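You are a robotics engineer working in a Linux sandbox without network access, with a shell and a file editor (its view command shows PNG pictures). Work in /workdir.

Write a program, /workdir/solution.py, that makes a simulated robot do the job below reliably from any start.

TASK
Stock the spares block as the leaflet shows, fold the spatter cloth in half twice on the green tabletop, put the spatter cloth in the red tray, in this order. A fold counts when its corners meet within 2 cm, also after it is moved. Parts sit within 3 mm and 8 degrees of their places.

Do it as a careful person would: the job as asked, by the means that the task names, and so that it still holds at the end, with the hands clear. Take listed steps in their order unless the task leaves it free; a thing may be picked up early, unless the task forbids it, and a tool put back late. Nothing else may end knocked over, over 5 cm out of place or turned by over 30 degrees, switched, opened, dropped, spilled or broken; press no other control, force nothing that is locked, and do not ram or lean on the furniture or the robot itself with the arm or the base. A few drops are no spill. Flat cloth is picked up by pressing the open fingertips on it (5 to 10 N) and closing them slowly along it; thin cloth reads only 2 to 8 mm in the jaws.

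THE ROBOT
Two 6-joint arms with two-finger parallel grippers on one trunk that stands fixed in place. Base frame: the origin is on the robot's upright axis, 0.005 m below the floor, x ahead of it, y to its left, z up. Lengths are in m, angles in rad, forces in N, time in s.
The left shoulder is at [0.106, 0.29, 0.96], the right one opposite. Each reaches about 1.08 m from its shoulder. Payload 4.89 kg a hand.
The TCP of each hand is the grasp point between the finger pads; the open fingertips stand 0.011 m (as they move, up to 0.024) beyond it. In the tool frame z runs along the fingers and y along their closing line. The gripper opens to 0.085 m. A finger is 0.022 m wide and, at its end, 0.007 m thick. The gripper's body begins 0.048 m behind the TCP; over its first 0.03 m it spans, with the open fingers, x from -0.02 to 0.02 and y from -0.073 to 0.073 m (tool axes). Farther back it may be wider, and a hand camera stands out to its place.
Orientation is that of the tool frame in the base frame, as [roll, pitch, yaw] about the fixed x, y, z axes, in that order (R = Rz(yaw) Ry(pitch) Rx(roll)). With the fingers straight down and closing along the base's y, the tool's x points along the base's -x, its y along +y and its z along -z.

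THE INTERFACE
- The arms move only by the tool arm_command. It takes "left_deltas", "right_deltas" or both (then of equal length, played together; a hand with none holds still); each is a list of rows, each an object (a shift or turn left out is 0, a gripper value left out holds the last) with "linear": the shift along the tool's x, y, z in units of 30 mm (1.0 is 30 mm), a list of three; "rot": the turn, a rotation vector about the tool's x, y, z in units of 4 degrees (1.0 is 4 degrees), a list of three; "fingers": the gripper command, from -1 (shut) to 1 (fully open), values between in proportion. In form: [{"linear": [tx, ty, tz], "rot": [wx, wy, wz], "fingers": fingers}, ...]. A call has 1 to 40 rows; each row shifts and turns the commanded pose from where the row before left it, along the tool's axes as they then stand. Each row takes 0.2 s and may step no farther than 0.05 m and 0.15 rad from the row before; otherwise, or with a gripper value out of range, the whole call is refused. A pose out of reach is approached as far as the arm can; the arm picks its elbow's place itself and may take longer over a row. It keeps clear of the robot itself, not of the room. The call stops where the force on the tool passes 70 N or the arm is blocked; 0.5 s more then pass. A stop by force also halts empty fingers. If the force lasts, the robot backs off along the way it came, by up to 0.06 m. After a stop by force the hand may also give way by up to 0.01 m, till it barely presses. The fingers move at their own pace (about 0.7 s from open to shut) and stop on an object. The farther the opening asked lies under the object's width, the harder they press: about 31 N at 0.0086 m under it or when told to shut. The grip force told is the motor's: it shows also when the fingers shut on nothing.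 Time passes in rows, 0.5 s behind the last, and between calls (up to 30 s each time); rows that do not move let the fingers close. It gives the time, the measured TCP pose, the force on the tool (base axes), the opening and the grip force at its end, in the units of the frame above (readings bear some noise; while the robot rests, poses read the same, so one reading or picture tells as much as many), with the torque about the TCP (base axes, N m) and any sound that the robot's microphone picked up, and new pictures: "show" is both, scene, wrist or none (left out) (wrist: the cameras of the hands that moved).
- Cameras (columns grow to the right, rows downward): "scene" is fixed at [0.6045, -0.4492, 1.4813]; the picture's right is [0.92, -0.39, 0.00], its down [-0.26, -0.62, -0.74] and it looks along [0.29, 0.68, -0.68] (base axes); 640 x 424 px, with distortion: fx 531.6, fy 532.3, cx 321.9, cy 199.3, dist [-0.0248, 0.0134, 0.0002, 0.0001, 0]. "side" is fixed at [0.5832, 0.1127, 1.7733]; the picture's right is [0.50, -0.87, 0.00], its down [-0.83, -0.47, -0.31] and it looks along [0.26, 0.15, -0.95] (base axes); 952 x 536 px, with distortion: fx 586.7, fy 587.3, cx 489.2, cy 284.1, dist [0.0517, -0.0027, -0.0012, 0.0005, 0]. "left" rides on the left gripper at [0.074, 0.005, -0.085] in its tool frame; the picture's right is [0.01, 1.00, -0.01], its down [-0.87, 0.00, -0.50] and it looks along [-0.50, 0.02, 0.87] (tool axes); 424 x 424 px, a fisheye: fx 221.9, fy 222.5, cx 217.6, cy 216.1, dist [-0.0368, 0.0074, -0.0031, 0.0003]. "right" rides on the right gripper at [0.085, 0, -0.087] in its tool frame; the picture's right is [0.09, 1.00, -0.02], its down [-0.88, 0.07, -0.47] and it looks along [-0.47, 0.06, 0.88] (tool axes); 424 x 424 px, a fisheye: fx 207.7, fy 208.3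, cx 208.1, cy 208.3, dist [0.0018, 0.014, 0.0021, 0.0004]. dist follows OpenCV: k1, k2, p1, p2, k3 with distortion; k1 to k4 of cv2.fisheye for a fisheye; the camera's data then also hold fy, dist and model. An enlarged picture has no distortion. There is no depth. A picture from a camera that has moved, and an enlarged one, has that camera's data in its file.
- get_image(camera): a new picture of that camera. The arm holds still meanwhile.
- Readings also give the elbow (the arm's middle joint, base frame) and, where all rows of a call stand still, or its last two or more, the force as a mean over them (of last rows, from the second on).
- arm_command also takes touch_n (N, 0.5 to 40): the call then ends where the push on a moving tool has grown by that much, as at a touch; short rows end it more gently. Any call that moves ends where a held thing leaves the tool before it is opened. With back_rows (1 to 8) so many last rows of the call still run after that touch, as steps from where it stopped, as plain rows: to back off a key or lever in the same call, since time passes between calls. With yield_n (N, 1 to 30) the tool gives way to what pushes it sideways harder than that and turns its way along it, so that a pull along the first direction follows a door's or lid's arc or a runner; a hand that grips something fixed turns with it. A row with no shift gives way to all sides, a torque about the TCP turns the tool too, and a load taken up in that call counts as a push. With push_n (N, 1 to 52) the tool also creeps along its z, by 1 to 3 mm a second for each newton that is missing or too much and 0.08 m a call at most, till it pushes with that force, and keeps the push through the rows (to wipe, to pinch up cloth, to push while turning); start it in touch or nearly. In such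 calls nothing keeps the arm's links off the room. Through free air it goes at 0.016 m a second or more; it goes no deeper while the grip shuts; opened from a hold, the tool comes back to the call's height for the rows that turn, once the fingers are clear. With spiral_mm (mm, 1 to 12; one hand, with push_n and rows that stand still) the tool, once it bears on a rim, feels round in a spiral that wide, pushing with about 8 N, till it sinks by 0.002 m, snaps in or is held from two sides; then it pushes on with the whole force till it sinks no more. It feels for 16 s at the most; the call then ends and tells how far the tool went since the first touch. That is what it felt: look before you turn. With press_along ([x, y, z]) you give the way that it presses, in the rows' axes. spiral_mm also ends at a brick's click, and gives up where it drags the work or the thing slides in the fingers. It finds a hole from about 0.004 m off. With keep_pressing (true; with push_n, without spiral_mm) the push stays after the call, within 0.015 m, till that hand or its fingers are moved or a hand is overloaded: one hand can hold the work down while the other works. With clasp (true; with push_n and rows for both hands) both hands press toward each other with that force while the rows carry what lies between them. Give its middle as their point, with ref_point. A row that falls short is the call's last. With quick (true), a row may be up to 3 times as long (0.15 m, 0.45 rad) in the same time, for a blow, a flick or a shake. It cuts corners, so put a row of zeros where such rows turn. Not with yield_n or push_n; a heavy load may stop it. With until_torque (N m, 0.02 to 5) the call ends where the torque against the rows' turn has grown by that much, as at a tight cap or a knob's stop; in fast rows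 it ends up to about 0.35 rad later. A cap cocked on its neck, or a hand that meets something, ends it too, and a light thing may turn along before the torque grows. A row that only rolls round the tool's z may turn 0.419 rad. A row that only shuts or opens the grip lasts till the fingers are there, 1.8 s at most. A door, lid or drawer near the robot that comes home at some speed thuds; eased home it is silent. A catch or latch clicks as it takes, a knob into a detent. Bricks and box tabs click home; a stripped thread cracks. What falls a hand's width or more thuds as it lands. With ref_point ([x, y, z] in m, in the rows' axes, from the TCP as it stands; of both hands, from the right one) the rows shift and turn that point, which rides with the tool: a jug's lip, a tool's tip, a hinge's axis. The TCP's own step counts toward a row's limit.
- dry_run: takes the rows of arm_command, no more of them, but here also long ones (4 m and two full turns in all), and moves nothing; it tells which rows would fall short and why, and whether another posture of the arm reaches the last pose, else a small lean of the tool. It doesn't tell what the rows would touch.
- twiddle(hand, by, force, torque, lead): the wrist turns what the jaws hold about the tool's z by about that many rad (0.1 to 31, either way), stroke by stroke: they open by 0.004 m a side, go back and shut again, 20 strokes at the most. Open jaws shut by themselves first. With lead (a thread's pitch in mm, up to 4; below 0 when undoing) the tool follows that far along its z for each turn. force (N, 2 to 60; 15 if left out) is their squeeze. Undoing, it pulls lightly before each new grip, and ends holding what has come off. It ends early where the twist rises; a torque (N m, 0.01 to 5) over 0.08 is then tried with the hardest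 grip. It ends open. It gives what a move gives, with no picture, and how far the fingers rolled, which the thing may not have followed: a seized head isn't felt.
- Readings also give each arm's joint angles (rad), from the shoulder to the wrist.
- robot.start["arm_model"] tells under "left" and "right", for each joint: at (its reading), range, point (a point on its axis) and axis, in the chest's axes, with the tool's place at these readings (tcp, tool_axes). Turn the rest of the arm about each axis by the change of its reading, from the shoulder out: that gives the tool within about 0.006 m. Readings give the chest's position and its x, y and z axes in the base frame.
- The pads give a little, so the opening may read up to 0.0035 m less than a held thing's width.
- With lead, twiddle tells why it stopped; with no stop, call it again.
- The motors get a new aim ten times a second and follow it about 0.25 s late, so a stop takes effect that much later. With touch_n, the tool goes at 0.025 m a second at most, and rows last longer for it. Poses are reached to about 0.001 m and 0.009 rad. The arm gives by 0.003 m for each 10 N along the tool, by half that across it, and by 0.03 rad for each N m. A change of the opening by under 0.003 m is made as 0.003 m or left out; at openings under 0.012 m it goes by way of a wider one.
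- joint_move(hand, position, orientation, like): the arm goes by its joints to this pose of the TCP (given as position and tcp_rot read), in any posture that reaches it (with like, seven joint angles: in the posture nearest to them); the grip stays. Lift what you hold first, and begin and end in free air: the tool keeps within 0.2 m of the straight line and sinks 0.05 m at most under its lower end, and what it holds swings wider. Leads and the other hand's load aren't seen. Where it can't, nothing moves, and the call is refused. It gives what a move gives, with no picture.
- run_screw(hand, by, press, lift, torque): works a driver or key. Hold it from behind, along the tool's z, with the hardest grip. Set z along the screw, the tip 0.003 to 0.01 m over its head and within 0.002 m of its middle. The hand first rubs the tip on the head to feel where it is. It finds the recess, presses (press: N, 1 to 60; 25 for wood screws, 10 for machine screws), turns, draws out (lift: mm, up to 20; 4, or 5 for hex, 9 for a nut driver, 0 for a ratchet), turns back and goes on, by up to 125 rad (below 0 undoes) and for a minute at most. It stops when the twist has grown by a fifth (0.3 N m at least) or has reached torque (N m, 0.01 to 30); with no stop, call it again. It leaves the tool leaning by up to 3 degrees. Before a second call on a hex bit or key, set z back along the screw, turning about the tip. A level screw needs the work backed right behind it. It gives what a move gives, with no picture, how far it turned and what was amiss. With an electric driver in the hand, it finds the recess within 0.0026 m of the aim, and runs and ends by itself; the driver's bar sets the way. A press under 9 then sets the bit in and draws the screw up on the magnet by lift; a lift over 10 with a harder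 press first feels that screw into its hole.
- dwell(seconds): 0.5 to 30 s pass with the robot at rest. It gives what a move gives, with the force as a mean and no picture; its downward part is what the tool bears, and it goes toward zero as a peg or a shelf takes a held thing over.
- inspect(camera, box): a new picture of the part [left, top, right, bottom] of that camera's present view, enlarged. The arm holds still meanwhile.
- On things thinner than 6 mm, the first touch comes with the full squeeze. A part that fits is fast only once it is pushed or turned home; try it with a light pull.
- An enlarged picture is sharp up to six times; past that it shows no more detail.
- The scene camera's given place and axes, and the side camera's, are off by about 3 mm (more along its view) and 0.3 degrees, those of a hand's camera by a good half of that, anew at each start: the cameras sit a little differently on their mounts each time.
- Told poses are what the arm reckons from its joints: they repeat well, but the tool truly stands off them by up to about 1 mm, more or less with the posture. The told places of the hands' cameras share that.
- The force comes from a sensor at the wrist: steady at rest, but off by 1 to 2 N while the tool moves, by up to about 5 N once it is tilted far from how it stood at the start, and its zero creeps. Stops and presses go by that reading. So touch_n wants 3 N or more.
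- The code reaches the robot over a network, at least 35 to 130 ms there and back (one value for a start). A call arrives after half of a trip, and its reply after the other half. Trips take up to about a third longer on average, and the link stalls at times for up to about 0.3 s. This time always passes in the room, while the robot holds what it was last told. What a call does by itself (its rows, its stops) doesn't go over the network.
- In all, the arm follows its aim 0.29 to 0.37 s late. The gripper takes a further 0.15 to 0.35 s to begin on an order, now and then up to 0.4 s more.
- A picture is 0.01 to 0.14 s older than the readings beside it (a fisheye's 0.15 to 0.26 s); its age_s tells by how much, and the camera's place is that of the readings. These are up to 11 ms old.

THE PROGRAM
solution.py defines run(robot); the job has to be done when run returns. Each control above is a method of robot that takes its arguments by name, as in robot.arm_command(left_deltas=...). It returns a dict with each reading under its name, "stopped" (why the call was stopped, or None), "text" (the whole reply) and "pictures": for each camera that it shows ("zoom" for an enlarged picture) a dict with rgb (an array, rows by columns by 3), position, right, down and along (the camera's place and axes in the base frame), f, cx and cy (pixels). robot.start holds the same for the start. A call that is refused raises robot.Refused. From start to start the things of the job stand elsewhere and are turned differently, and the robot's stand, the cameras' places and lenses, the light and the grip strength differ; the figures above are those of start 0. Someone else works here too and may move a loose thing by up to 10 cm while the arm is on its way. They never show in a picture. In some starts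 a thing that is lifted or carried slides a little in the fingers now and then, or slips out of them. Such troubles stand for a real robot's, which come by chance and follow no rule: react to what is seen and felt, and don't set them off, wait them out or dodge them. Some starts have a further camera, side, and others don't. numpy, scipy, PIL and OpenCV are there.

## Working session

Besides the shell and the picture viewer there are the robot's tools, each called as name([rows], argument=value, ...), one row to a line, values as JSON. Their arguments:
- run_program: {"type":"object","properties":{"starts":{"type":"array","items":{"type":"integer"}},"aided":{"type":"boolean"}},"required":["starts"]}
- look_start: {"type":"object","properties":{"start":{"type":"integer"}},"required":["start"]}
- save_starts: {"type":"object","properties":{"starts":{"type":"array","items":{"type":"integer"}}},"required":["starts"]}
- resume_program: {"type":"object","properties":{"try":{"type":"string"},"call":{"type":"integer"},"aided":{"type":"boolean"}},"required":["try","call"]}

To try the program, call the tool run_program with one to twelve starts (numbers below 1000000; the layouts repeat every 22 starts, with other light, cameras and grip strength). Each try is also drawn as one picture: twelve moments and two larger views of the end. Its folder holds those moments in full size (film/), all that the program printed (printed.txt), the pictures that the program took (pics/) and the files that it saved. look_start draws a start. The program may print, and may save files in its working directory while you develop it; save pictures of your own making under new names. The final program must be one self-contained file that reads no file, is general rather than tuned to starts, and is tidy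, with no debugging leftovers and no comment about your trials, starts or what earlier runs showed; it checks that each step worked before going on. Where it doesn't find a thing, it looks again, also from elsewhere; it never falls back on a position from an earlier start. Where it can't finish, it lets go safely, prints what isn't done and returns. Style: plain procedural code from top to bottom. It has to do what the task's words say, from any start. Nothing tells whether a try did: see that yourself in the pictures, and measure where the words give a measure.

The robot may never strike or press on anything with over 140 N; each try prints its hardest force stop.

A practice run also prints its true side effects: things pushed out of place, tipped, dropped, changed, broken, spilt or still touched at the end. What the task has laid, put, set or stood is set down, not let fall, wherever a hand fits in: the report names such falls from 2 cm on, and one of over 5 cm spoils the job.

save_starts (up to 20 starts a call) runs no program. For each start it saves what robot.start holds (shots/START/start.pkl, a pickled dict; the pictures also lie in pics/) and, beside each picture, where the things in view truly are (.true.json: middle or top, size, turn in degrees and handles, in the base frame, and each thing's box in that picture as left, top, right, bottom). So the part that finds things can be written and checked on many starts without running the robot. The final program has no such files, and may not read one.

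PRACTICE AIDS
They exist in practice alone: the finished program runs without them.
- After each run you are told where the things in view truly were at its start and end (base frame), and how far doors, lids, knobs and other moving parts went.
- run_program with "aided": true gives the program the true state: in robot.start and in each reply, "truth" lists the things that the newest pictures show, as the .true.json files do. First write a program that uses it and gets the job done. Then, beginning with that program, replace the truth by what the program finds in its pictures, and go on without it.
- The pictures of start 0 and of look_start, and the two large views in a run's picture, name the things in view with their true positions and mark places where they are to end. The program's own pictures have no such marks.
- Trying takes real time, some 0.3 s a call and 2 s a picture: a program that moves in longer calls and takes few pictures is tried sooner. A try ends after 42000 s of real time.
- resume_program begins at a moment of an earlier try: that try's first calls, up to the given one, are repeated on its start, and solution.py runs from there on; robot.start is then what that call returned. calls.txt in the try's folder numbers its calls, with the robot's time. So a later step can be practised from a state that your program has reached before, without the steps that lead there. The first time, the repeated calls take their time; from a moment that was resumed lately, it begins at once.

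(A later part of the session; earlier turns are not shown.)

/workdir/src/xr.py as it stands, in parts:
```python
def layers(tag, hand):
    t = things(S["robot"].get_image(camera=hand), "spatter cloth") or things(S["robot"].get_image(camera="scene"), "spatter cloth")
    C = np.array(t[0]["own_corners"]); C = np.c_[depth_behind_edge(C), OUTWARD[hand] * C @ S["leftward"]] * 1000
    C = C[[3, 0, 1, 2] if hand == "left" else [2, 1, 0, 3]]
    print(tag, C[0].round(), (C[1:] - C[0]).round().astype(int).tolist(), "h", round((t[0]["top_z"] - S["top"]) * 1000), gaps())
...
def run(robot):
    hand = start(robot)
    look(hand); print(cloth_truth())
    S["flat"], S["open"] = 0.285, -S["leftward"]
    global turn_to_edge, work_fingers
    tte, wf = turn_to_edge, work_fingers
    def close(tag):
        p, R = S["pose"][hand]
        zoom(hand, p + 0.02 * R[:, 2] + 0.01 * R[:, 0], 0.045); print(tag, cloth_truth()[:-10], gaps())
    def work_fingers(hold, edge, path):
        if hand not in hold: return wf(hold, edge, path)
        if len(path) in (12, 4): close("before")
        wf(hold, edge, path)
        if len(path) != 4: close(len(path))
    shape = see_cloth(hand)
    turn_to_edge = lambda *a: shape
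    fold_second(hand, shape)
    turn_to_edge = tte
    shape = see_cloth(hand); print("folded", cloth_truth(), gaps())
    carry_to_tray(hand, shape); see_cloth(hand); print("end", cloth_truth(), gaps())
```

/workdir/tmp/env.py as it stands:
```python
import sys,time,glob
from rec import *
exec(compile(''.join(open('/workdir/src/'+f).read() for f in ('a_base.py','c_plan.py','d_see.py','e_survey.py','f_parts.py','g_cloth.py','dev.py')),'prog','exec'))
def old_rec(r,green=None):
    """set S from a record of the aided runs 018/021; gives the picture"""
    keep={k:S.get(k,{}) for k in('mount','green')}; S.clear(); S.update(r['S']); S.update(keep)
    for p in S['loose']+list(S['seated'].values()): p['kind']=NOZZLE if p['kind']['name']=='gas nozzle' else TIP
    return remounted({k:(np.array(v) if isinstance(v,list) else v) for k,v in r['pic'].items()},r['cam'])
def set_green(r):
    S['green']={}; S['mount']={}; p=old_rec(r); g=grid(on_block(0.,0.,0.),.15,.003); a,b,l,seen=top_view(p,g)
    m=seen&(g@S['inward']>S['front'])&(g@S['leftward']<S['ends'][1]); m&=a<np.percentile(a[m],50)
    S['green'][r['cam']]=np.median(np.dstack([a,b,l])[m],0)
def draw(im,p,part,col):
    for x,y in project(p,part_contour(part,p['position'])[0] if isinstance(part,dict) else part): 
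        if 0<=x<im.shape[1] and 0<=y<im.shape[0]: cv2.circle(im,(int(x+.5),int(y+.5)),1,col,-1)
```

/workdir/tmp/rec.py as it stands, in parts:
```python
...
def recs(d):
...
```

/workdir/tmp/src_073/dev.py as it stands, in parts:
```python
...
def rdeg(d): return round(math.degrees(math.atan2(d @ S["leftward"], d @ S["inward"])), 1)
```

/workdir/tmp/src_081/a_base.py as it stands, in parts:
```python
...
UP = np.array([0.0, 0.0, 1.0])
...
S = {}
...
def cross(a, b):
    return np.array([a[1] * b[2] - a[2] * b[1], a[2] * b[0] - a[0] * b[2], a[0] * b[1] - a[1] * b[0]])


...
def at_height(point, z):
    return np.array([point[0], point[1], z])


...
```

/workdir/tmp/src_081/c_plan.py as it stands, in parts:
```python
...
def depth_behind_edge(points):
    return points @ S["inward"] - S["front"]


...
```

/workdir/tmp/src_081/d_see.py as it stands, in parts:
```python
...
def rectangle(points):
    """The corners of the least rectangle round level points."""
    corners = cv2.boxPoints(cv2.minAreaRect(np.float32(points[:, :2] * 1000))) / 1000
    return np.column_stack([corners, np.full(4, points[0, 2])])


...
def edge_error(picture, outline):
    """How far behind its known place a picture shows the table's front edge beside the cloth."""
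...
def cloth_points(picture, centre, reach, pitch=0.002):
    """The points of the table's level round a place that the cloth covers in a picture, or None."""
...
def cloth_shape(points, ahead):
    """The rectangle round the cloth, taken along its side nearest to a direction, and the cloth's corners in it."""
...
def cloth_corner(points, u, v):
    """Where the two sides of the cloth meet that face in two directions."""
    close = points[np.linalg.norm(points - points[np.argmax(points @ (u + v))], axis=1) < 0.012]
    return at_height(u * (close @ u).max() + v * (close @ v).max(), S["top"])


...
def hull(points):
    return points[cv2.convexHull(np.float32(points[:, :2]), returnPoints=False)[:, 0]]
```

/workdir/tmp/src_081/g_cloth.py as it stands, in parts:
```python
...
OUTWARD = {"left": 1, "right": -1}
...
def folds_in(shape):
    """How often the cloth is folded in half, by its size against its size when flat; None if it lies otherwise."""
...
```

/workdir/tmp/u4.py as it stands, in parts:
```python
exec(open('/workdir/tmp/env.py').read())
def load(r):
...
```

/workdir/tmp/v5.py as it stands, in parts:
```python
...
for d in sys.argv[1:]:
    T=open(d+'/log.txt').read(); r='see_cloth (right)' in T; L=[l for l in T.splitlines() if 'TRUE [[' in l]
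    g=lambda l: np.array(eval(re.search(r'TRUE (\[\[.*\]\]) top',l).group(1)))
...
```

```bash
cd /workdir/tmp && cat > v6.py <<'EOF'
# strip before the turn: seen setbacks of the near open / hem corner from the extreme; after: seen and true overhangs
exec(open('/workdir/tmp/env.py').read())
for d in sys.argv[1:]:
    out=[]; before=None
    for r in recs(d):
        if "see_cloth" not in r["tags"]: continue
        S["green"]=r["S"]["green"]; S["mount"]=r["S"]["mount"]; p=old_rec(r); hand=r["cam"]
        t=[t for t in r["truth"] if t["name"]=="spatter cloth"]
        if not t or "flat" not in S: continue
        c=at_height(rectangle(S["cloth"]).mean(0),S["top"]); pts=cloth_points(p,c,0.5)
        sh=cloth_shape(pts-edge_error(p,hull(pts))*S["inward"],S["inward"]); C=np.array(t[0]["own_corners"])
        if folds_in(sh)!=1: continue
        k=[0,3] if hand=="right" else [1,2]
        if "turn_to_edge" not in r["tags"]:
            along=sh["ahead"] if sh["length"]>sh["width"] else cross(UP,sh["ahead"]); along=along*OUTWARD[hand]*np.sign(cross(UP,along)@S["open"])
            ext=(sh["outline"]@along).min(); o=OUTWARD[hand]*cross(UP,along)
            before=[round(1000*(cloth_corner(sh["points"],s*o,-along)@along-ext)) for s in (1,-1)]+[(1000*(C[k]@along-ext)).round().astype(int).tolist()]
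        else:
            o=OUTWARD[hand]*cross(UP,sh["ahead"])
            seen=[round(-1000*depth_behind_edge(cloth_corner(sh["points"],s*o,-sh["ahead"]))) for s in (1,-1)]
            arc=np.hypot(depth_behind_edge(C[k]),np.minimum(C[k,2]-S["top"]-[.003,.001],0))*1000
            print(d[-12:-9],d[-3:],hand[0],'setback O,M,trueO',*before,'ang',round(rdeg(sh["ahead"])*OUTWARD[hand]),'seen O,M',seen,'true O',arc.round().astype(int).tolist()); break
EOF
python v6.py ../runs/069_* ../runs/07[019]_* | sort -k3,3 -s
```

```text
069 139 l setback O,M,trueO 10 0 [13, 10] ang 1 seen O,M [20, 25] true O [20, 21]
069 140 l setback O,M,trueO 9 0 [11, 9] ang 2 seen O,M [19, 23] true O [20, 22]
069 143 l setback O,M,trueO 9 0 [13, 10] ang 2 seen O,M [21, 23] true O [18, 21]
069 145 l setback O,M,trueO 6 0 [10, 9] ang 1 seen O,M [19, 19] true O [18, 19]
069 148 l setback O,M,trueO 8 0 [11, 9] ang 2 seen O,M [21, 23] true O [18, 21]
070 149 l setback O,M,trueO 9 0 [9, 11] ang 1 seen O,M [19, 25] true O [18, 17]
070 150 l setback O,M,trueO 5 1 [10, 12] ang 2 seen O,M [22, 24] true O [20, 18]
070 151 l setback O,M,trueO 8 1 [13, 10] ang 3 seen O,M [23, 19] true O [19, 22]
071 149 l setback O,M,trueO 7 0 [10, 13] ang 1 seen O,M [20, 24] true O [18, 15]
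079 183 l setback O,M,trueO 7 0 [11, 14] ang 1 seen O,M [21, 25] true O [21, 17]
079 184 l setback O,M,trueO 10 0 [14, 10] ang 2 seen O,M [22, 18] true O [22, 24]
069 133 r setback O,M,trueO 3 0 [4, 1] ang 1 seen O,M [25, 25] true O [26, 28]
069 134 r setback O,M,trueO 7 0 [9, 11] ang 2 seen O,M [23, 20] true O [27, 23]
069 137 r setback O,M,trueO 5 0 [6, 9] ang 0 seen O,M [24, 25] true O [23, 20]
069 144 r setback O,M,trueO 8 0 [9, 8] ang 1 seen O,M [20, 22] true O [18, 19]
069 147 r setback O,M,trueO 6 0 [5, 4] ang 2 seen O,M [27, 28] true O [26, 28]
070 137 r setback O,M,trueO 3 0 [6, 6] ang 1 seen O,M [27, 27] true O [25, 25]
070 141 r setback O,M,trueO 6 1 [5, 4] ang 2 seen O,M [23, 21] true O [30, 28]
070 142 r setback O,M,trueO 7 0 [7, 7] ang 1 seen O,M [24, 24] true O [22, 22]
070 144 r setback O,M,trueO 5 0 [4, 3] ang 1 seen O,M [25, 26] true O [26, 25]
070 152 r setback O,M,trueO 7 0 [7, 3] ang 2 seen O,M [22, 20] true O [30, 30]
071 137 r setback O,M,trueO 4 0 [5, 8] ang -1 seen O,M [24, 26] true O [22, 20]
071 141 r setback O,M,trueO 9 1 [10, 7] ang 2 seen O,M [19, 20] true O [26, 26]
071 142 r setback O,M,trueO 7 0 [8, 10] ang 1 seen O,M [23, 24] true O [21, 18]
```

```bash
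cd /workdir/tmp && python - <<'EOF'
s=open('v6.py').read()
s=s.replace("            before=[","            L0=sh['length'] if sh['length']>sh['width'] else sh['width']; LO=(cloth_corner(sh['points'],o,along)-cloth_corner(sh['points'],o,-along))@along\n            before=[")
s=s.replace("""'setback O,M,trueO',*before,'ang',round(rdeg(sh["ahead"])*OUTWARD[hand]),""","""'shorter',round(1000*(L0-sh['length'])),'est O',round(1000*(LO-depth_behind_edge(cloth_corner(sh['points'],o,sh['ahead'])))),'est M',round(1000*(L0-depth_behind_edge(sh['outline']).max())),'z',round(1000*(C[k,2].min()-S['top'])),""")
open('v6.py','w').write(s)
EOF
python v6.py ../runs/068_* ../runs/069_* ../runs/07[019]_* | sort -k3,3 -s | sed 's/seen O,M//; s/true O//'
```

```text
068 135 l shorter 15 est O 21 est M 40 z 1  [25, 18]  [22, 19]
068 136 l shorter -4 est O 17 est M 24 z -1  [21, 15]  [19, 21]
068 138 l shorter -3 est O 15 est M 23 z 3  [22, 25]  [20, 17]
068 154 l shorter 5 est O 16 est M 32 z 2  [21, 24]  [19, 20]
069 139 l shorter -1 est O 18 est M 28 z 2  [20, 25]  [20, 21]
069 140 l shorter -3 est O 15 est M 24 z 0  [19, 23]  [20, 22]
069 143 l shorter -2 est O 16 est M 25 z 2  [21, 23]  [18, 21]
069 145 l shorter 3 est O 19 est M 25 z 2  [19, 19]  [18, 19]
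069 148 l shorter 0 est O 19 est M 26 z 4  [21, 23]  [18, 21]
070 149 l shorter 0 est O 18 est M 25 z 4  [19, 25]  [18, 17]
070 150 l shorter -5 est O 19 est M 24 z 2  [22, 24]  [20, 18]
070 151 l shorter 0 est O 19 est M 26 z 1  [23, 19]  [19, 22]
071 149 l shorter -2 est O 18 est M 23 z 4  [20, 24]  [18, 15]
079 183 l shorter -3 est O 17 est M 25 z 3  [21, 25]  [21, 17]
079 184 l shorter -1 est O 14 est M 26 z -1  [22, 18]  [22, 24]
069 133 r shorter -1 est O 23 est M 26 z -7  [25, 25]  [26, 28]
069 134 r shorter 3 est O 17 est M 26 z -10  [23, 20]  [27, 23]
069 137 r shorter 3 est O 22 est M 28 z 0  [24, 25]  [23, 20]
069 144 r shorter -1 est O 16 est M 23 z 1  [20, 22]  [18, 19]
069 147 r shorter -2 est O 20 est M 27 z -3  [27, 28]  [26, 28]
070 137 r shorter 0 est O 23 est M 27 z 0  [27, 27]  [25, 25]
070 141 r shorter 4 est O 19 est M 28 z -16  [23, 21]  [30, 28]
070 142 r shorter 2 est O 20 est M 26 z 0  [24, 24]  [22, 22]
070 144 r shorter -1 est O 20 est M 25 z -4  [25, 26]  [26, 25]
070 152 r shorter 2 est O 18 est M 26 z -16  [22, 20]  [30, 30]
071 137 r shorter -9 est O 21 est M 19 z 0  [24, 26]  [22, 20]
071 141 r shorter 3 est O 15 est M 27 z -12  [19, 20]  [26, 26]
071 142 r shorter 1 est O 19 est M 25 z 1  [23, 24]  [21, 18]
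```

```bash
cd /workdir && ls && cat fin mk && wc -l src/*.py && cat src/g_cloth.py
```

```text
f2
fin
last
mk
pics
runs
shots
show
solution.py
src
start0
sum
tmp
#!/bin/bash
cd /workdir; cat src/a_base.py src/c_plan.py src/d_see.py src/e_survey.py src/f_parts.py src/g_cloth.py src/h_run.py > solution.py && python -c "import solution" && wc solution.py
#!/bin/bash
cd /workdir; cat src/a_base.py src/c_plan.py src/d_see.py src/e_survey.py src/f_parts.py $(ls src/[gh]_*.py 2>/dev/null) src/dev.py $(for x in "$@"; do echo src/$x.py; done) > solution.py && python -c "import solution"
   282 src/a_base.py
   305 src/c_plan.py
   490 src/d_see.py
    93 src/dev.py
    41 src/dev2.py
   199 src/e_survey.py
   139 src/f_parts.py
   389 src/g_cloth.py
    24 src/h_run.py
    41 src/x1.py
    34 src/x10.py
   147 src/x11.py
    33 src/x12.py
    11 src/x13.py
    31 src/x14.py
    35 src/x15.py
    13 src/x16.py
    12 src/x17.py
     5 src/x18.py
    16 src/x19.py
    33 src/x2.py
    17 src/x20.py
    10 src/x21.py
    16 src/x22.py
     6 src/x23.py
    12 src/x24.py
    35 src/x3.py
    31 src/x4.py
    39 src/x5.py
    35 src/x6.py
    29 src/x7.py
    41 src/x8.py
    35 src/x9.py
     6 src/xc.py
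     5 src/xf.py
     8 src/xp.py
    39 src/xq.py
    27 src/xr.py
     5 src/xs.py
  2769 total


# ---------------------------------------------------------------- looking at the cloth

# An edge of the cloth is (middle, direction away from the robot, length).
OUTWARD = {"left": 1, "right": -1}


def see_cloth(hand):
    """Look at the cloth from above; notes what is round it and gives its shape."""
    for height in (0.16 + np.ptp(S["cloth"] @ S["inward"]) / 2, 0.34, 0.38, 0.34):
        centre = at_height(rectangle(S["cloth"]).mean(0), S["top"])
        spot = on_table(np.clip(depth_behind_edge(centre) + 0.05, 0.14, 0.42), centre @ S["leftward"])
        go_high({hand: view_pose(hand, spot, height)})
        picture = look(hand)
        points = cloth_points(picture, centre, 0.5)
        if points is not None:
            shape = cloth_shape(points - edge_error(picture, hull(points)) * S["inward"], S["inward"])
            S["cloth"], S["clutter"] = shape["outline"], clutter(picture, centre)
            if np.linalg.norm(shape["centre"] - centre) < 0.05:
                return shape
    raise RuntimeError("the cloth was not found")


def expect_cloth(edge, length):
    middle, inward, width = edge
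    S["cloth"] = np.array([middle + u * length * inward + v * width / 2 * cross(UP, inward)
                           for u, v in ((0, -1), (1, -1), (1, 1), (0, 1))])


def within(points, outline, margin):
    return points is not None and all(depth_in(outline, point) > -margin for point in hull(points))


def folds_in(shape):
    """How often the cloth is folded in half, by its size against its size when flat; None if it lies otherwise."""
    sides = np.sort([shape["length"], shape["width"]]) / S["flat"]
    for folds, expected in enumerate(((1, 1), (0.5, 1), (0.5, 0.5))):
        if shape["fill"] > 0.88 and np.abs(sides - expected).max() < 0.1:
            return folds
    return None


def seen_corner(hand, edge, facing):
    """The corner on a hand's side of an edge of the cloth that faces in a direction, as that hand sees it."""
    outward = OUTWARD[hand] * S["leftward"]
    expected = edge[0] + edge[2] / 2 * outward
    points = cloth_points(look(hand), expected, 0.09, 0.001)
    corner = expected if points is None else cloth_corner(points, outward, facing)
    return corner if np.linalg.norm(corner - expected) < 0.07 else expected


# ---------------------------------------------------------------- sliding and clamping the cloth

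# The cloth is slid over the table's edge and clamped there, one finger under it and one on it.
# A hold gives for each hand how far to the left of an edge's middle it clamps, and how far it is swung round.
FLAT_OVERHANG, STRIP_OVERHANG, CORNER_OVERHANG = 0.021, 0.029, 0.031
FLAT_INSET, STRIP_INSET = 0.03, 0.024
EDGE_GAP, CLAMP_TILT, CLAMP_OPENING, SWUNG_APART = 0.003, 1.0, 0.062, 0.35
# The lower fingertip's way round the overhang to the table's face, as (ahead, height, lean, opening).
WAY_IN = [(-0.04, 0.14, 0.6, CLAMP_OPENING), (-0.044, 0.02, CLAMP_TILT, CLAMP_OPENING),
          (-0.038, -0.025, CLAMP_TILT, CLAMP_OPENING), (-0.012, -0.031, CLAMP_TILT, CLAMP_OPENING),
          (0, -0.022, CLAMP_TILT, CLAMP_OPENING)]
# A held edge's way down to its place, as (distance short of it, height, share of the last lean).
LANDING = [(0.038, 0.05, 0.7), (0.014, 0.022, 1), (0.007, 0.006, 1)]


def holding_cloth(hands):
    return all(0.001 < S["width"][hand] < 0.012 for hand in hands)


def leaning(hand, pose_at, wanted):
    """Of the poses that a function gives for a lean, one in reach and clear of things, nearest to the wanted lean."""
    poses = [pose_at(wanted + change) for change in sorted(np.linspace(-0.4, 1.2, 33), key=abs)]
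    balls = obstacles(on_block(0.0, 0.0, 0.0))

    def merit(pose):
        if reaches(hand, *pose, 0.03):
            return min(clearance(pose, 0.022, balls), 0.002)
        return min(posture(hand, *pose)[0], 0.01) - 1
    return drawn_in(hand, *max(poses, key=merit))


def lower_fingertip(R, opening):
    return R @ [0, -math.copysign(opening / 2, R[2, 1]), fingertip(opening)]


def clamp_pose(hand, hold, edge, ahead, height, tilt, opening=0.0):
    """A hand's pose with its lower fingertip so far ahead of an edge and above it, and its camera outward."""
    (middle, inward, _), (aside, swing) = edge, hold[hand]
    left, way = cross(UP, inward), turn(UP, swing) @ inward
    tip = middle + aside * left + ahead * inward + height * UP
    clamping = tool_frame(lean(way, CLAMP_TILT), OUTWARD[hand] * lean(way, CLAMP_TILT + math.pi / 2))

    def pose_at(tilt):
        R = turn(left, CLAMP_TILT - tilt) @ clamping
        return tip - lower_fingertip(R, opening), R
    return leaning(hand, pose_at, tilt) if tilt < CLAMP_TILT else pose_at(tilt)


def at_corners(width, inset):
    return {hand: OUTWARD[hand] * (width / 2 - inset) for hand in HANDS}


def best_hold(asides, side):
    """The least swung hold that the arms can take at a place along the table's edge, or None.

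    Two hands that clamp close together are swung apart.
    """
    rim, both = (on_table(0, side), S["inward"], 0), len(asides) > 1
    apart = SWUNG_APART * (both and asides["left"] < 0.09)
    for swing in (0, -0.15, -0.3, -0.45, -0.6) if both else (0,):
        hold = {hand: (aside, swing - OUTWARD[hand] * apart) for hand, aside in asides.items()}
        if all(reaches(hand, *clamp_pose(hand, hold, rim, *point)) for hand in hold
               for point in WAY_IN[1:] + [(-0.015, 0, CLAMP_TILT), (-0.02, 0.13, CLAMP_TILT)]):
            return hold
    return None


def best_side(asides, wanted, length, width):
    """The place along the table's edge where a cloth of this size lies clear of other things and is easy to clamp."""
    others = S["clutter"][depth_behind_edge(S["clutter"]) < length] @ S["leftward"]

    def cost(side):
        holds = [best_hold(asides, side + error) for error in (-0.01, 0.01)]
        swing = max(-swing for hold in holds for _, swing in hold.values()) if all(holds) else 100
        gap = np.abs(others - side).min(initial=1) - width / 2
        return 8 * max(0.025 - gap, 0) + abs(side - wanted) + 0.5 * swing
    return min(wanted + np.arange(-0.2, 0.201, 0.01), key=cost)


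def angle_to_inward(direction):
    return math.atan2(-direction @ S["leftward"], direction @ S["inward"])


def slide_cloth(presses, closing, opening, pivot, goals):
    """Press the fingers of each hand on a point of the cloth and lead a pivot through goals (point, angle turned).

    Gives whether the cloth still lay where it was seen.
    """
    def route(hand, closing):
        poses = []
        for goal, angle in [(pivot, 0)] + goals:
            point, span = goal + turn(UP, angle) @ (presses[hand] - pivot), turn(UP, angle) @ closing
            away = cross(span, UP) * np.sign(cross(span, UP) @ (point - S["arm"][hand]["shoulder"]))
            poses.append(leaning(hand, lambda tilt: tip_pose(point, tool_frame(lean(away, tilt), span), opening), 0))
        return poses

    def winding(hand, poses):
        rolls = [posture(hand, *pose)[1] for pose in poses]
        return np.abs(rolls).max() + 10 * (abs(rolls[-1] - rolls[0] + goals[-1][1]) > 2)

    routes = {hand: min(route(hand, closing), route(hand, -closing), key=lambda poses: winding(hand, poses)) for hand in presses}
    go_high({hand: raised(poses[0], 0.14) for hand, poses in routes.items()})
    move_together({hand: [raised(poses[0], 0.04)] for hand, poses in routes.items()}, opening=opening)
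    if not all(arrived(hand, raised(poses[0], 0.04)) and within(cloth_points(look(hand), presses[hand], 0.1), S["cloth"], 0.03)
               for hand, poses in routes.items()):
        return False
    move_together({hand: [raised(poses[0], 0.012)] for hand, poses in routes.items()}, step=0.015)
    move_together({hand: [raised(poses[0], 0.001)] for hand, poses in routes.items()}, step=0.0015, touch_n=3)
    send({hand: [S["aim"][hand]] * 7 for hand in routes}, push_n=5)
    move_together({hand: [raised(pose, (S["aim"][hand][0] - poses[0][0])[2]) for pose in poses[1:]]
                   for hand, poses in routes.items()}, step=0.006, swing=0.07, push_n=5)
    move_together({hand: [raised(S["aim"][hand], 0.04)] for hand in routes}, step=0.02)
    S["cloth"] = goals[-1][0] + (S["cloth"] - pivot) @ turn(UP, goals[-1][1]).T
    S["open"] = turn(UP, goals[-1][1]) @ S["open"]
    return True


def shape_as_expected(hand):
    """The cloth's shape if it lies where it was slid to, else None."""
    expected = S["cloth"]
    shape = see_cloth(hand)
    return shape if within(shape["outline"], expected, 0.03) and depth_behind_edge(shape["outline"]).min() < -0.005 else None


def turn_to_edge(hand, shape, along, overhang, asides):
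    """Turn the folded cloth so that a direction in it points away from the robot and its near end overhangs the table.

    Gives its shape there, or None.
    """
    centre, length, angle = shape["centre"], np.ptp(shape["outline"] @ along), angle_to_inward(along)
    side = best_side(asides, centre @ S["leftward"], length, 0.2)
    goals = [(on_table(length / 2 + 0.01, side), angle)] * (abs(angle) > 0.3)
    goals.append((on_table(((centre - shape["outline"]) @ along).max() - overhang, side), angle))
    return shape_as_expected(hand) if slide_cloth({hand: centre}, along, FULL_OPENING, centre, goals) else None


def carry_cloth(hold, edge, path, **options):
    """Lead the hands along a path of (ahead, height, lean) from an edge; whether they got there with the cloth."""
    routes = {hand: [clamp_pose(hand, hold, edge, *point) for point in path] for hand in hold}
    move_together(routes, **options)
    return all(arrived(hand, route[-1], 0.01) for hand, route in routes.items()) and holding_cloth(hold)


def work_fingers(hold, edge, path):
    """Move the hands and their fingers together through a path of (ahead, height, lean, opening), a row each."""
    send({hand: [clamp_pose(hand, hold, edge, *point) for point in path] for hand in hold}, [point[3] for point in path])


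def feel_edge(shape):
    """Note the table's front edge as a fingertip of each hand feels it in front of the flat cloth."""
    asides, felt = at_corners(shape["width"], FLAT_INSET), {}
    side = best_side(asides, shape["centre"] @ S["leftward"], 0.06, shape["width"])
    hold, rim = best_hold(asides, side), (on_table(0, side), S["inward"], 0)
    require(hold, "the table's edge is out of reach")
    go_high({hand: clamp_pose(hand, hold, rim, *WAY_IN[0]) for hand in hold})
    carry_cloth(hold, rim, [(-0.018, height, CLAMP_TILT, 0.04) for height in (0.03, -0.012)], opening=0.04)
    for hand in hold:
        touched = move(hand, [clamp_pose(hand, hold, rim, 0.014, -0.012, CLAMP_TILT, 0.04)], step=0.0012, touch_n=4)["stopped"]
        p, R = S["pose"][hand]
        felt[hand] = p + lower_fingertip(R, 0.04) + 0.011 * abs(R[:, 0] @ S["inward"]) * S["inward"]
        move(hand, [clamp_pose(hand, hold, rim, -0.018, height, CLAMP_TILT, 0.04) for height in (-0.012, 0.03)])
        require(touched, "the table's edge could not be felt")
    S["leftward"] = unit(at_height(felt["left"] - felt["right"], 0))
    S["inward"] = cross(S["leftward"], UP)
    S["front"] = felt["left"] @ S["inward"]


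def clamp_overhang(asides, middle):
    """Clamp the cloth beside a point that overhangs the table; gives the hold and the depth of the bite, or None."""
    hold = best_hold(asides, middle @ S["leftward"])
    if not hold:
        return None
    gap = EDGE_GAP + max(0.011 * abs(math.sin(swing)) for _, swing in hold.values())
    rim = (on_table(-gap, middle @ S["leftward"]), S["inward"], 0)
    go_high({hand: clamp_pose(hand, hold, rim, *WAY_IN[0]) for hand in hold})
    carry_cloth(hold, rim, WAY_IN[1:-1], opening=CLAMP_OPENING)
    carry_cloth(hold, rim, WAY_IN[-1:], step=0.003, touch_n=4)
    if all(arrived(hand, clamp_pose(hand, hold, rim, *WAY_IN[-1])) for hand in hold):
        work_fingers(hold, rim, np.linspace(WAY_IN[-1], (0, -0.008, CLAMP_TILT, 0.016), 12))
        work_fingers(hold, rim, [(0, 0.002, CLAMP_TILT, 0)] * 9)
        if holding_cloth(hold):
            return hold, (rim[0] - middle) @ S["inward"]
        work_fingers(hold, rim, [(0, -0.008, CLAMP_TILT, 0.02)] * 4)
    carry_cloth(hold, rim, [(-0.04, -0.008, CLAMP_TILT, 0.02), WAY_IN[1]])
    return None


def lay_edge(hold, edge, bite, tilt, level, approach=LANDING):
    """Lower the held edge onto an edge, the fingers leaning toward the cloth, and draw them off it."""
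    way = math.copysign(1, tilt)
    path = [(way * (bite + ahead), level + height, share * tilt) for ahead, height, share in approach]
    carry_cloth(hold, edge, path, step=0.012)
    work_fingers(hold, edge, [(*path[-1], opening) for opening in (0.014, 0.018, 0.022, 0.022)])
    carry_cloth(hold, edge, [(-0.008 * way, level + height, tilt, 0.022) for height in (bite + 0.006, 0.09)], step=0.01)


# ---------------------------------------------------------------- folding the cloth and putting it away

def fold_first(hand, shape):
    """Hang the cloth from its near corners, lay its lower half down away from the robot and bring the corners back."""
    middle, inward, width = near_edge(shape)
    left, asides = cross(UP, inward), at_corners(width, FLAT_INSET)
    presses = {hand: middle + 0.042 * inward + 0.95 * aside * left for hand, aside in asides.items()}
    side = best_side(asides, middle @ S["leftward"], shape["length"] - FLAT_OVERHANG, width)
    shape = (slide_cloth(presses, left, 0.03, middle, [(on_table(-FLAT_OVERHANG, side), angle_to_inward(inward))])
             and shape_as_expected(hand))
    clamped = shape and clamp_overhang(asides, near_edge(shape)[0])
    if not clamped:
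        return
    hold, bite = clamped
    hang, laid = shape["length"] - bite, (on_table(0.03, side), S["inward"], width)
    if (carry_cloth(hold, laid, [(-0.03, 0.04, CLAMP_TILT), (0.05, 0.16, 0.5), (0.05, hang + 0.015, 0.1),
                                 (0, hang + 0.015, 0)], step=0.02)
            and carry_cloth(hold, laid, [(0, hang - 0.005, 0), (0.035, hang - 0.045, 0), (0.15, 0.115, 0.1),
                                         (0.09, 0.1, 0.3)], step=0.012)):
        laid = edge_between(*(seen_corner(name, laid, -S["inward"]) for name in HANDS))
    # The upper edge is gathered to the lower one's width and set off by what the layers shift in the second fold.
    asides = at_corners(np.clip(laid[2] + 0.005, width - 0.018, width), FLAT_INSET)
    offset = 0.003 * OUTWARD[hand] - 0.001
    hold = {name: (asides[name] + offset, swing) for name, (_, swing) in hold.items()}
    lay_edge(hold, laid, bite - 0.005, 0.95, 0.005)
    expect_cloth(laid, shape["length"] / 2)
    S["open"] = -laid[1]


def fold_second(hand, shape):
    """Turn the strip end on, draw it toward the robot by its near corners and turn these over onto the far ones."""
    along = shape["ahead"] if shape["length"] > shape["width"] else cross(UP, shape["ahead"])
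    along = along * OUTWARD[hand] * np.sign(cross(UP, along) @ S["open"])
    shape = turn_to_edge(hand, shape, along, STRIP_OVERHANG, at_corners(S["flat"] / 2, STRIP_INSET))
    near = shape and near_edge(shape)
    clamped = near and clamp_overhang(at_corners(near[2], STRIP_INSET), near[0])
    if not clamped:
        return
    (hold, bite), half, side = clamped, shape["length"] / 2, near[0] @ S["leftward"]
    arc = [((bite - half) * math.cos(angle), (half - bite) * math.sin(angle), 0.6 - 0.6 * angle)
           for angle in np.linspace(0.2, 1.1, 5)]
    carry_cloth(hold, (on_table(0.028, side), S["inward"], 0), arc, step=0.012)

    # The far end is taken square to the way from the held open corner to the far one.
    outward = OUTWARD[hand] * near[2] / 2
    corner = seen_corner(hand, (on_table(half + 0.015, side), S["inward"], near[2]), S["inward"])
    way = unit(corner - on_table(0, side + outward))
    far = (corner - outward * cross(UP, way), way, near[2])
    other, crease, radius = HANDS[hand == "left"], (far[0] - half * way, way, 0), half - bite - 0.011
    arcs = {hand: [(radius * math.sin(angle), radius * math.cos(angle), -0.3 - 0.25 * angle) for angle in (0.2, 0.7, 1.25)],
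            other: [(0.84 * radius * math.sin(angle), 0.91 * radius * math.cos(angle), 0.2) for angle in (0.2, 0.6, 1.0)]}
    slack = {**hold, hand: (hold[hand][0] - 0.007 * OUTWARD[hand], hold[hand][1])}
    move_together({name: [clamp_pose(name, slack, crease, *point) for point in arcs[name]] for name in HANDS}, step=0.012)

    # From here the stiff folded side sinks by itself; held any longer, it would drag the lower half along.
    helper, (ahead, height, tilt) = {other: hold.pop(other)}, arcs[other][-1]
    work_fingers(helper, crease, [(ahead + 0.008 * k, height + 0.008 * k, tilt, 0.014) for k in (0, 0, *range(7))])
    carry_cloth(helper, (crease[0] - 1.5 * outward * S["leftward"], S["inward"], 0), [(0.06, 0.2, 0, 0.014)])
    lay_edge(hold, far, bite + 0.004, -0.75, 0.008, LANDING[1:])
    expect_cloth(far, -half)
    S["open"] = S["inward"] + OUTWARD[hand] * S["leftward"]


def diagonal(shape, direction):
    """The direction of the cloth's diagonal that is nearest to a given one."""
    return max((unit(corner - at_height(shape["centre"], corner[2])) for corner in rectangle(shape["outline"])),
               key=lambda way: way @ direction)


def see_tray(hand, hold, height):
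    """Carry the cloth to where the hand's camera sees all of the tray past it, and note the tray's place."""
    for aside in (0.12, 0.16, 0.08):
        middle = at_height(S["tray"].mean(0), S["top"])
        way = unit(at_height(middle - S["arm"][hand]["shoulder"], 0))
        if not carry_cloth(hold, (middle - OUTWARD[hand] * aside * cross(UP, way), way, 0), [(-0.14, height, 0.2)], step=0.02):
            return False
        area, corners = find_tray(look(hand), middle, 0.35)
        if area:
            S["tray"] = corners
            if area > 0.025:
                return True
    return False


def place_in_tray(hand, hold, length, bite):
    """The held corner's place and the cloth's direction, along that diagonal of the tray which suits the hand best."""
    middle = at_height(S["tray"].mean(0), S["top"] + TRAY_FLOOR)

    def cost(laid):
        points = ((length, length, 0.2), (bite, 0.01, 0.45))
        first, last = (clamp_pose(hand, hold, laid, *point) for point in points)
        shortfall = sum(np.linalg.norm(laid[0] + ahead * laid[1] + height * UP - p - lower_fingertip(R, 0))
                        for (ahead, height, _), (p, R) in zip(points, (first, last)))
        return (10 * (not (reaches(hand, *first, 0.03) and reaches(hand, *last, 0.03))) + 300 * shortfall + first[1][2, 2]
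                + abs(posture(hand, *last)[1] - posture(hand, *S["aim"][hand])[1])
                - 100 * min(clearance(last, 0.022, obstacles(last[0])), 0.02))
    return min(((middle - length / 2 * way, way, 0) for way in map(unit, S["tray"] - S["tray"].mean(0))), key=cost)


def carry_to_tray(hand, shape):
    """Hang the folded cloth from its open corner, set the opposite one into the tray's far corner and lay it down."""
    shape = turn_to_edge(hand, shape, diagonal(shape, -S["open"]), CORNER_OVERHANG, {hand: 0})
    if not shape:
        return
    along = diagonal(shape, S["inward"])
    extent = (shape["outline"] - shape["centre"]) @ along
    corner, length = shape["centre"] + extent.min() * along, np.ptp(extent)
    clamped = clamp_overhang({hand: 0}, corner)
    if not clamped:
        return
    hold, bite = clamped
    hang, back = length - bite, (on_table(0.02, corner @ S["leftward"]), S["inward"], 0)
    way_down = [(length - 0.008, hang + height, 0.2) for height in (0.1, 0.02)]
    laid = (carry_cloth(hold, back, [(-0.02, 0.04, CLAMP_TILT), (0.05, hang, 0.5), (0.05, hang + 0.1, 0.2)], step=0.02)
            and see_tray(hand, hold, hang + 0.1) and place_in_tray(hand, hold, length, bite))
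    if not (laid and carry_cloth(hold, laid, way_down, step=0.02)):
        laid = back
        carry_cloth(hold, laid, way_down, step=0.02)
    carry_cloth(hold, laid, [(length - 0.012, hang - 0.005, 0.25), (length - 0.07, hang - 0.045, 0.3)], step=0.012)
    lay_edge(hold, laid, bite - 0.005, 0.45, 0.002)
    S["cloth"] = laid[0] + (S["cloth"] - corner) @ turn(UP, -angle_to_inward(laid[1])).T
    S["open"] = -laid[1]


def fold_and_stow(hand):
    """Look at the cloth and do what is due, till it lies in the tray folded twice."""
    shape = see_cloth(hand)
    S["flat"], S["open"] = (shape["length"] + shape["width"]) / 2, -S["inward"]
    feel_edge(shape)
    for _ in range(14):
        shape = see_cloth(hand)
        centre, folds = shape["centre"], folds_in(shape)
        if depth_behind_edge(shape["outline"]).min() < -0.012:
            slide_cloth({hand: centre}, S["leftward"], FULL_OPENING, centre, [(centre + 0.05 * S["inward"], 0)])
            continue
        require(folds is not None, "the cloth lies in a heap")
        if folds == 2 and within(shape["outline"], S["tray"], 0.006):
            return
        require(depth_in(S["tray"], centre) < -0.03, "the cloth lies on the tray's rim")
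        (fold_first, fold_second, carry_to_tray)[folds](hand, shape)
    raise RuntimeError("the cloth could not be taken hold of")
```

```bash
cd /workdir && cat src/xf.py src/xr.py src/dev2.py src/xc.py src/h_run.py && cat tmp/v4.py tmp/v5.py && ls runs | tail -30
```

```text
trace("seat_part", "overlook", "sight_block", "look_at_part", "take", "set_down", "hover_over_seat", "insert", "go", "update_block", "staging", only_bad=True)
trace("survey", after=lambda: world()[:200])
_run = run
def run(robot): PEEK[0] = 1; _run(Spy(robot))

def layers(tag, hand):
    t = things(S["robot"].get_image(camera=hand), "spatter cloth") or things(S["robot"].get_image(camera="scene"), "spatter cloth")
    C = np.array(t[0]["own_corners"]); C = np.c_[depth_behind_edge(C), OUTWARD[hand] * C @ S["leftward"]] * 1000
    C = C[[3, 0, 1, 2] if hand == "left" else [2, 1, 0, 3]]
    print(tag, C[0].round(), (C[1:] - C[0]).round().astype(int).tolist(), "h", round((t[0]["top_z"] - S["top"]) * 1000), gaps())
EXTRA.append({"name": "green tabletop", "top": [0.538, -0.833, 0.745], "yaw": -132.0})
def run(robot):
    hand = start(robot)
    look(hand); print(cloth_truth())
    S["flat"], S["open"] = 0.285, -S["leftward"]
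    global turn_to_edge, work_fingers
    tte, wf = turn_to_edge, work_fingers
    def close(tag):
        p, R = S["pose"][hand]
        zoom(hand, p + 0.02 * R[:, 2] + 0.01 * R[:, 0], 0.045); print(tag, cloth_truth()[:-10], gaps())
    def work_fingers(hold, edge, path):
        if hand not in hold: return wf(hold, edge, path)
        if len(path) in (12, 4): close("before")
        wf(hold, edge, path)
        if len(path) != 4: close(len(path))
    shape = see_cloth(hand)
    turn_to_edge = lambda *a: shape
    fold_second(hand, shape)
    turn_to_edge = tte
    shape = see_cloth(hand); print("folded", cloth_truth(), gaps())
    carry_to_tray(hand, shape); see_cloth(hand); print("end", cloth_truth(), gaps())

def gaps():
    t = [t for t in last_truth() if t["name"] == "spatter cloth"]
    if not t or "own_corners" not in t[0]: return ""
    C = np.array(t[0]["own_corners"]); D = np.linalg.norm(C[:, None] - C, axis=2) * 1000
    return f" GAP {D[0, 3]:.0f} {D[1, 2]:.0f} max {D.max():.0f}"
def st(): return cloth_truth() + gaps() + f" w {S['width']['left'] * 1000:.1f} {S['width']['right'] * 1000:.1f} g {S['grip']['left']:.0f} {S['grip']['right']:.0f}"
_le = seen_corner
def seen_corner(h, e, f):
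    r = _le(h, e, f); P("  seen_corner", h, rel(r), cloth_truth()); return r
PEEK = [0]
EXTRA = []
def peek(hold):
    c = np.mean([S["pose"][h][0] for h in hold], 0)
    zoom("scene", c * [1, 1, 0.5] + [0, 0, S["top"] / 2] + 0.03 * S["inward"], 0.2); P("  peek", S["robot"].n, st())
_cc = carry_cloth
def carry_cloth(hold, edge, path, **k):
    was = holding_cloth(hold) and "opening" not in k
    r = _cc(hold, edge, path, **k)
    err = max(np.linalg.norm(S["pose"][h][0] - clamp_pose(h, hold, edge, *path[-1])[0]) for h in hold)
    if err > 0.003: P("  SHORT", S["robot"].n, round(err * 1000), short(path[-1]))
    if was and not r: P("  LOST")
    if was and (PEEK[0] or not r): peek(hold)
    return r
_wf = work_fingers
def work_fingers(hold, edge, path):
    if len(path) == 9 and path[0][3] == 0.014 and PEEK[0]: peek(HANDS)
    _wf(hold, edge, path)
_co = clamp_overhang
def clamp_overhang(asides, middle):
    r = _co(asides, middle); P(S["robot"].n, "clamp", rel(middle), "->", r and (short(list(r[0].values())[0]), short(r[1])), st()); return r
trace("see_cloth", after=lambda: cloth_truth() + gaps())
trace("slide_cloth", "see_tray", "shape_as_expected", only_bad=True)
def start(robot):
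    begin(Spy(robot))
    T = []
    for cam in ("scene", "left", "right"):
        S["robot"].get_image(camera=cam); T += [t for t in last_truth() if t["name"] not in ("red tray", "green tabletop") or "top" in t]
    true_world(T + EXTRA); S["loose"] = []
    S["seated"] = {(k["name"], i): seated_part(k, i) for k in KINDS for i in range(4)}
    return nearest_hand(S["tray"].mean(0))

def run(robot):
    PEEK[0] = 1
    try: fold_and_stow(start(robot))
    except RuntimeError as e: print("FAILED", e)
    let_go()


# ---------------------------------------------------------------- the job

def let_go():
    """Set down whatever a hand still holds, and bring both hands clear of the work."""
    for hand in HANDS:
        if S["width"][hand] > 0.001 and S["grip"][hand] > 8:
            p, R = S["aim"][hand]
            move(hand, [(at_height(p, S["top"] + 0.03), R)], step=0.005, touch_n=4)
            set_fingers(hand, S["width"][hand] + 0.015)
    go_high({})


def run(robot):
    begin(robot)
    to_do = ["stock the spares block", "fold the spatter cloth twice and put it in the red tray"]
    try:
        stock_block(find_workplace())
        to_do.pop(0)
        fold_and_stow(nearest_hand(S["tray"].mean(0)))
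    except (RuntimeError, robot.Refused) as trouble:
        print(f"Stopped: {trouble}. Not done: {'; '.join(to_do)}.")
    let_go()
# per-stage corner offsets from aided logs: v4.py dirs
import sys, re, numpy as np
for d in sys.argv[1:]:
    rows = []
    for l in open(d + '/log.txt'):
        m = re.search(r'TRUE (\[\[.*\]\]) top (\d+)', l)
        if m and ('see_cloth' in l or 'peek' in l or ' clamp ' in l): rows.append((l.split()[0] if 'peek' not in l else 'p', 'see' if 'see_cloth' in l else 'clamp' if ' clamp ' in l else 'peek', np.array(eval(m.group(1))), int(m.group(2)), l))
    cl = [i for i, r in enumerate(rows) if r[1] == 'clamp' and 'None' not in r[4]]
    if len(cl) < 3: continue
    hand = 'left' if 'see_cloth (left)' in open(d + '/log.txt').read() else 'right'
    o = 1 if hand == 'left' else -1
    order = [3, 0, 1, 2] if hand == 'left' else [2, 1, 0, 3]   # bottom .. top
    def f(C, i, j): v = C[order[i]] - C[order[j]]; return f"{v[0]:3d},{o * v[1]:3d}"
    strip = rows[cl[1] - 1][2]; clamped = rows[cl[1]][2]
    k = next(i for i in range(cl[1], len(rows)) if rows[i][1] == 'see')
    landed, after = rows[k - 1][2], rows[k][2]
    print(d[-12:], hand[0], f"L{int(d.split('start')[1]) % 22:<2d} strip far(1-0) {f(strip, 1, 0)} near(2-3) {f(strip, 2, 3)} h{rows[cl[1] - 1][3]:2d}| clamped {f(clamped, 2, 3)} | landed 2-3 {f(landed, 2, 3)} 3-0 {f(landed, 3, 0)} | after 1: {f(after, 1, 0)} 2: {f(after, 2, 0)} 3: {f(after, 3, 0)} h{rows[k][3]}")
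import glob,re,sys,numpy as np
for d in sys.argv[1:]:
    T=open(d+'/log.txt').read(); r='see_cloth (right)' in T; L=[l for l in T.splitlines() if 'TRUE [[' in l]
    g=lambda l: np.array(eval(re.search(r'TRUE (\[\[.*\]\]) top',l).group(1)))
    f=lambda C,k: ' '.join(f"{C[j,0]},{C[j,2]}" for j in k)
    o=[]
    for n,i in enumerate([i for i,l in enumerate(L) if ' clamp ' in l and 'None' not in l][:2]):
        a=g(next(l for l in L[i-1::-1] if 'see_cloth' in l)); b=g(L[i]); k=[0,1] if n==0 else [0,3] if r else [1,2]
        o.append(f(a,k)+(' > '+f(b,k) if n else '')+' b'+str(round(1000*float(re.search(r"([0-9.]+)'.\sTRUE",L[i]).group(1)))))
    print(d[5:8],d[-3:],'lr'[r],' | '.join(o))
079_start183
079_start184
080_start192
080_start193
080_start194
080_start195
080_start196
080_start197
080_start198
080_start199
080_start200
080_start201
080_start202
081_start214
081_start215
081_start216
081_start217
081_start218
081_start219
081_start220
081_start221
081_start222
081_start223
081_start224
082_start221
083_start221
084_start221
085_start221
086_start221
087_start218
```

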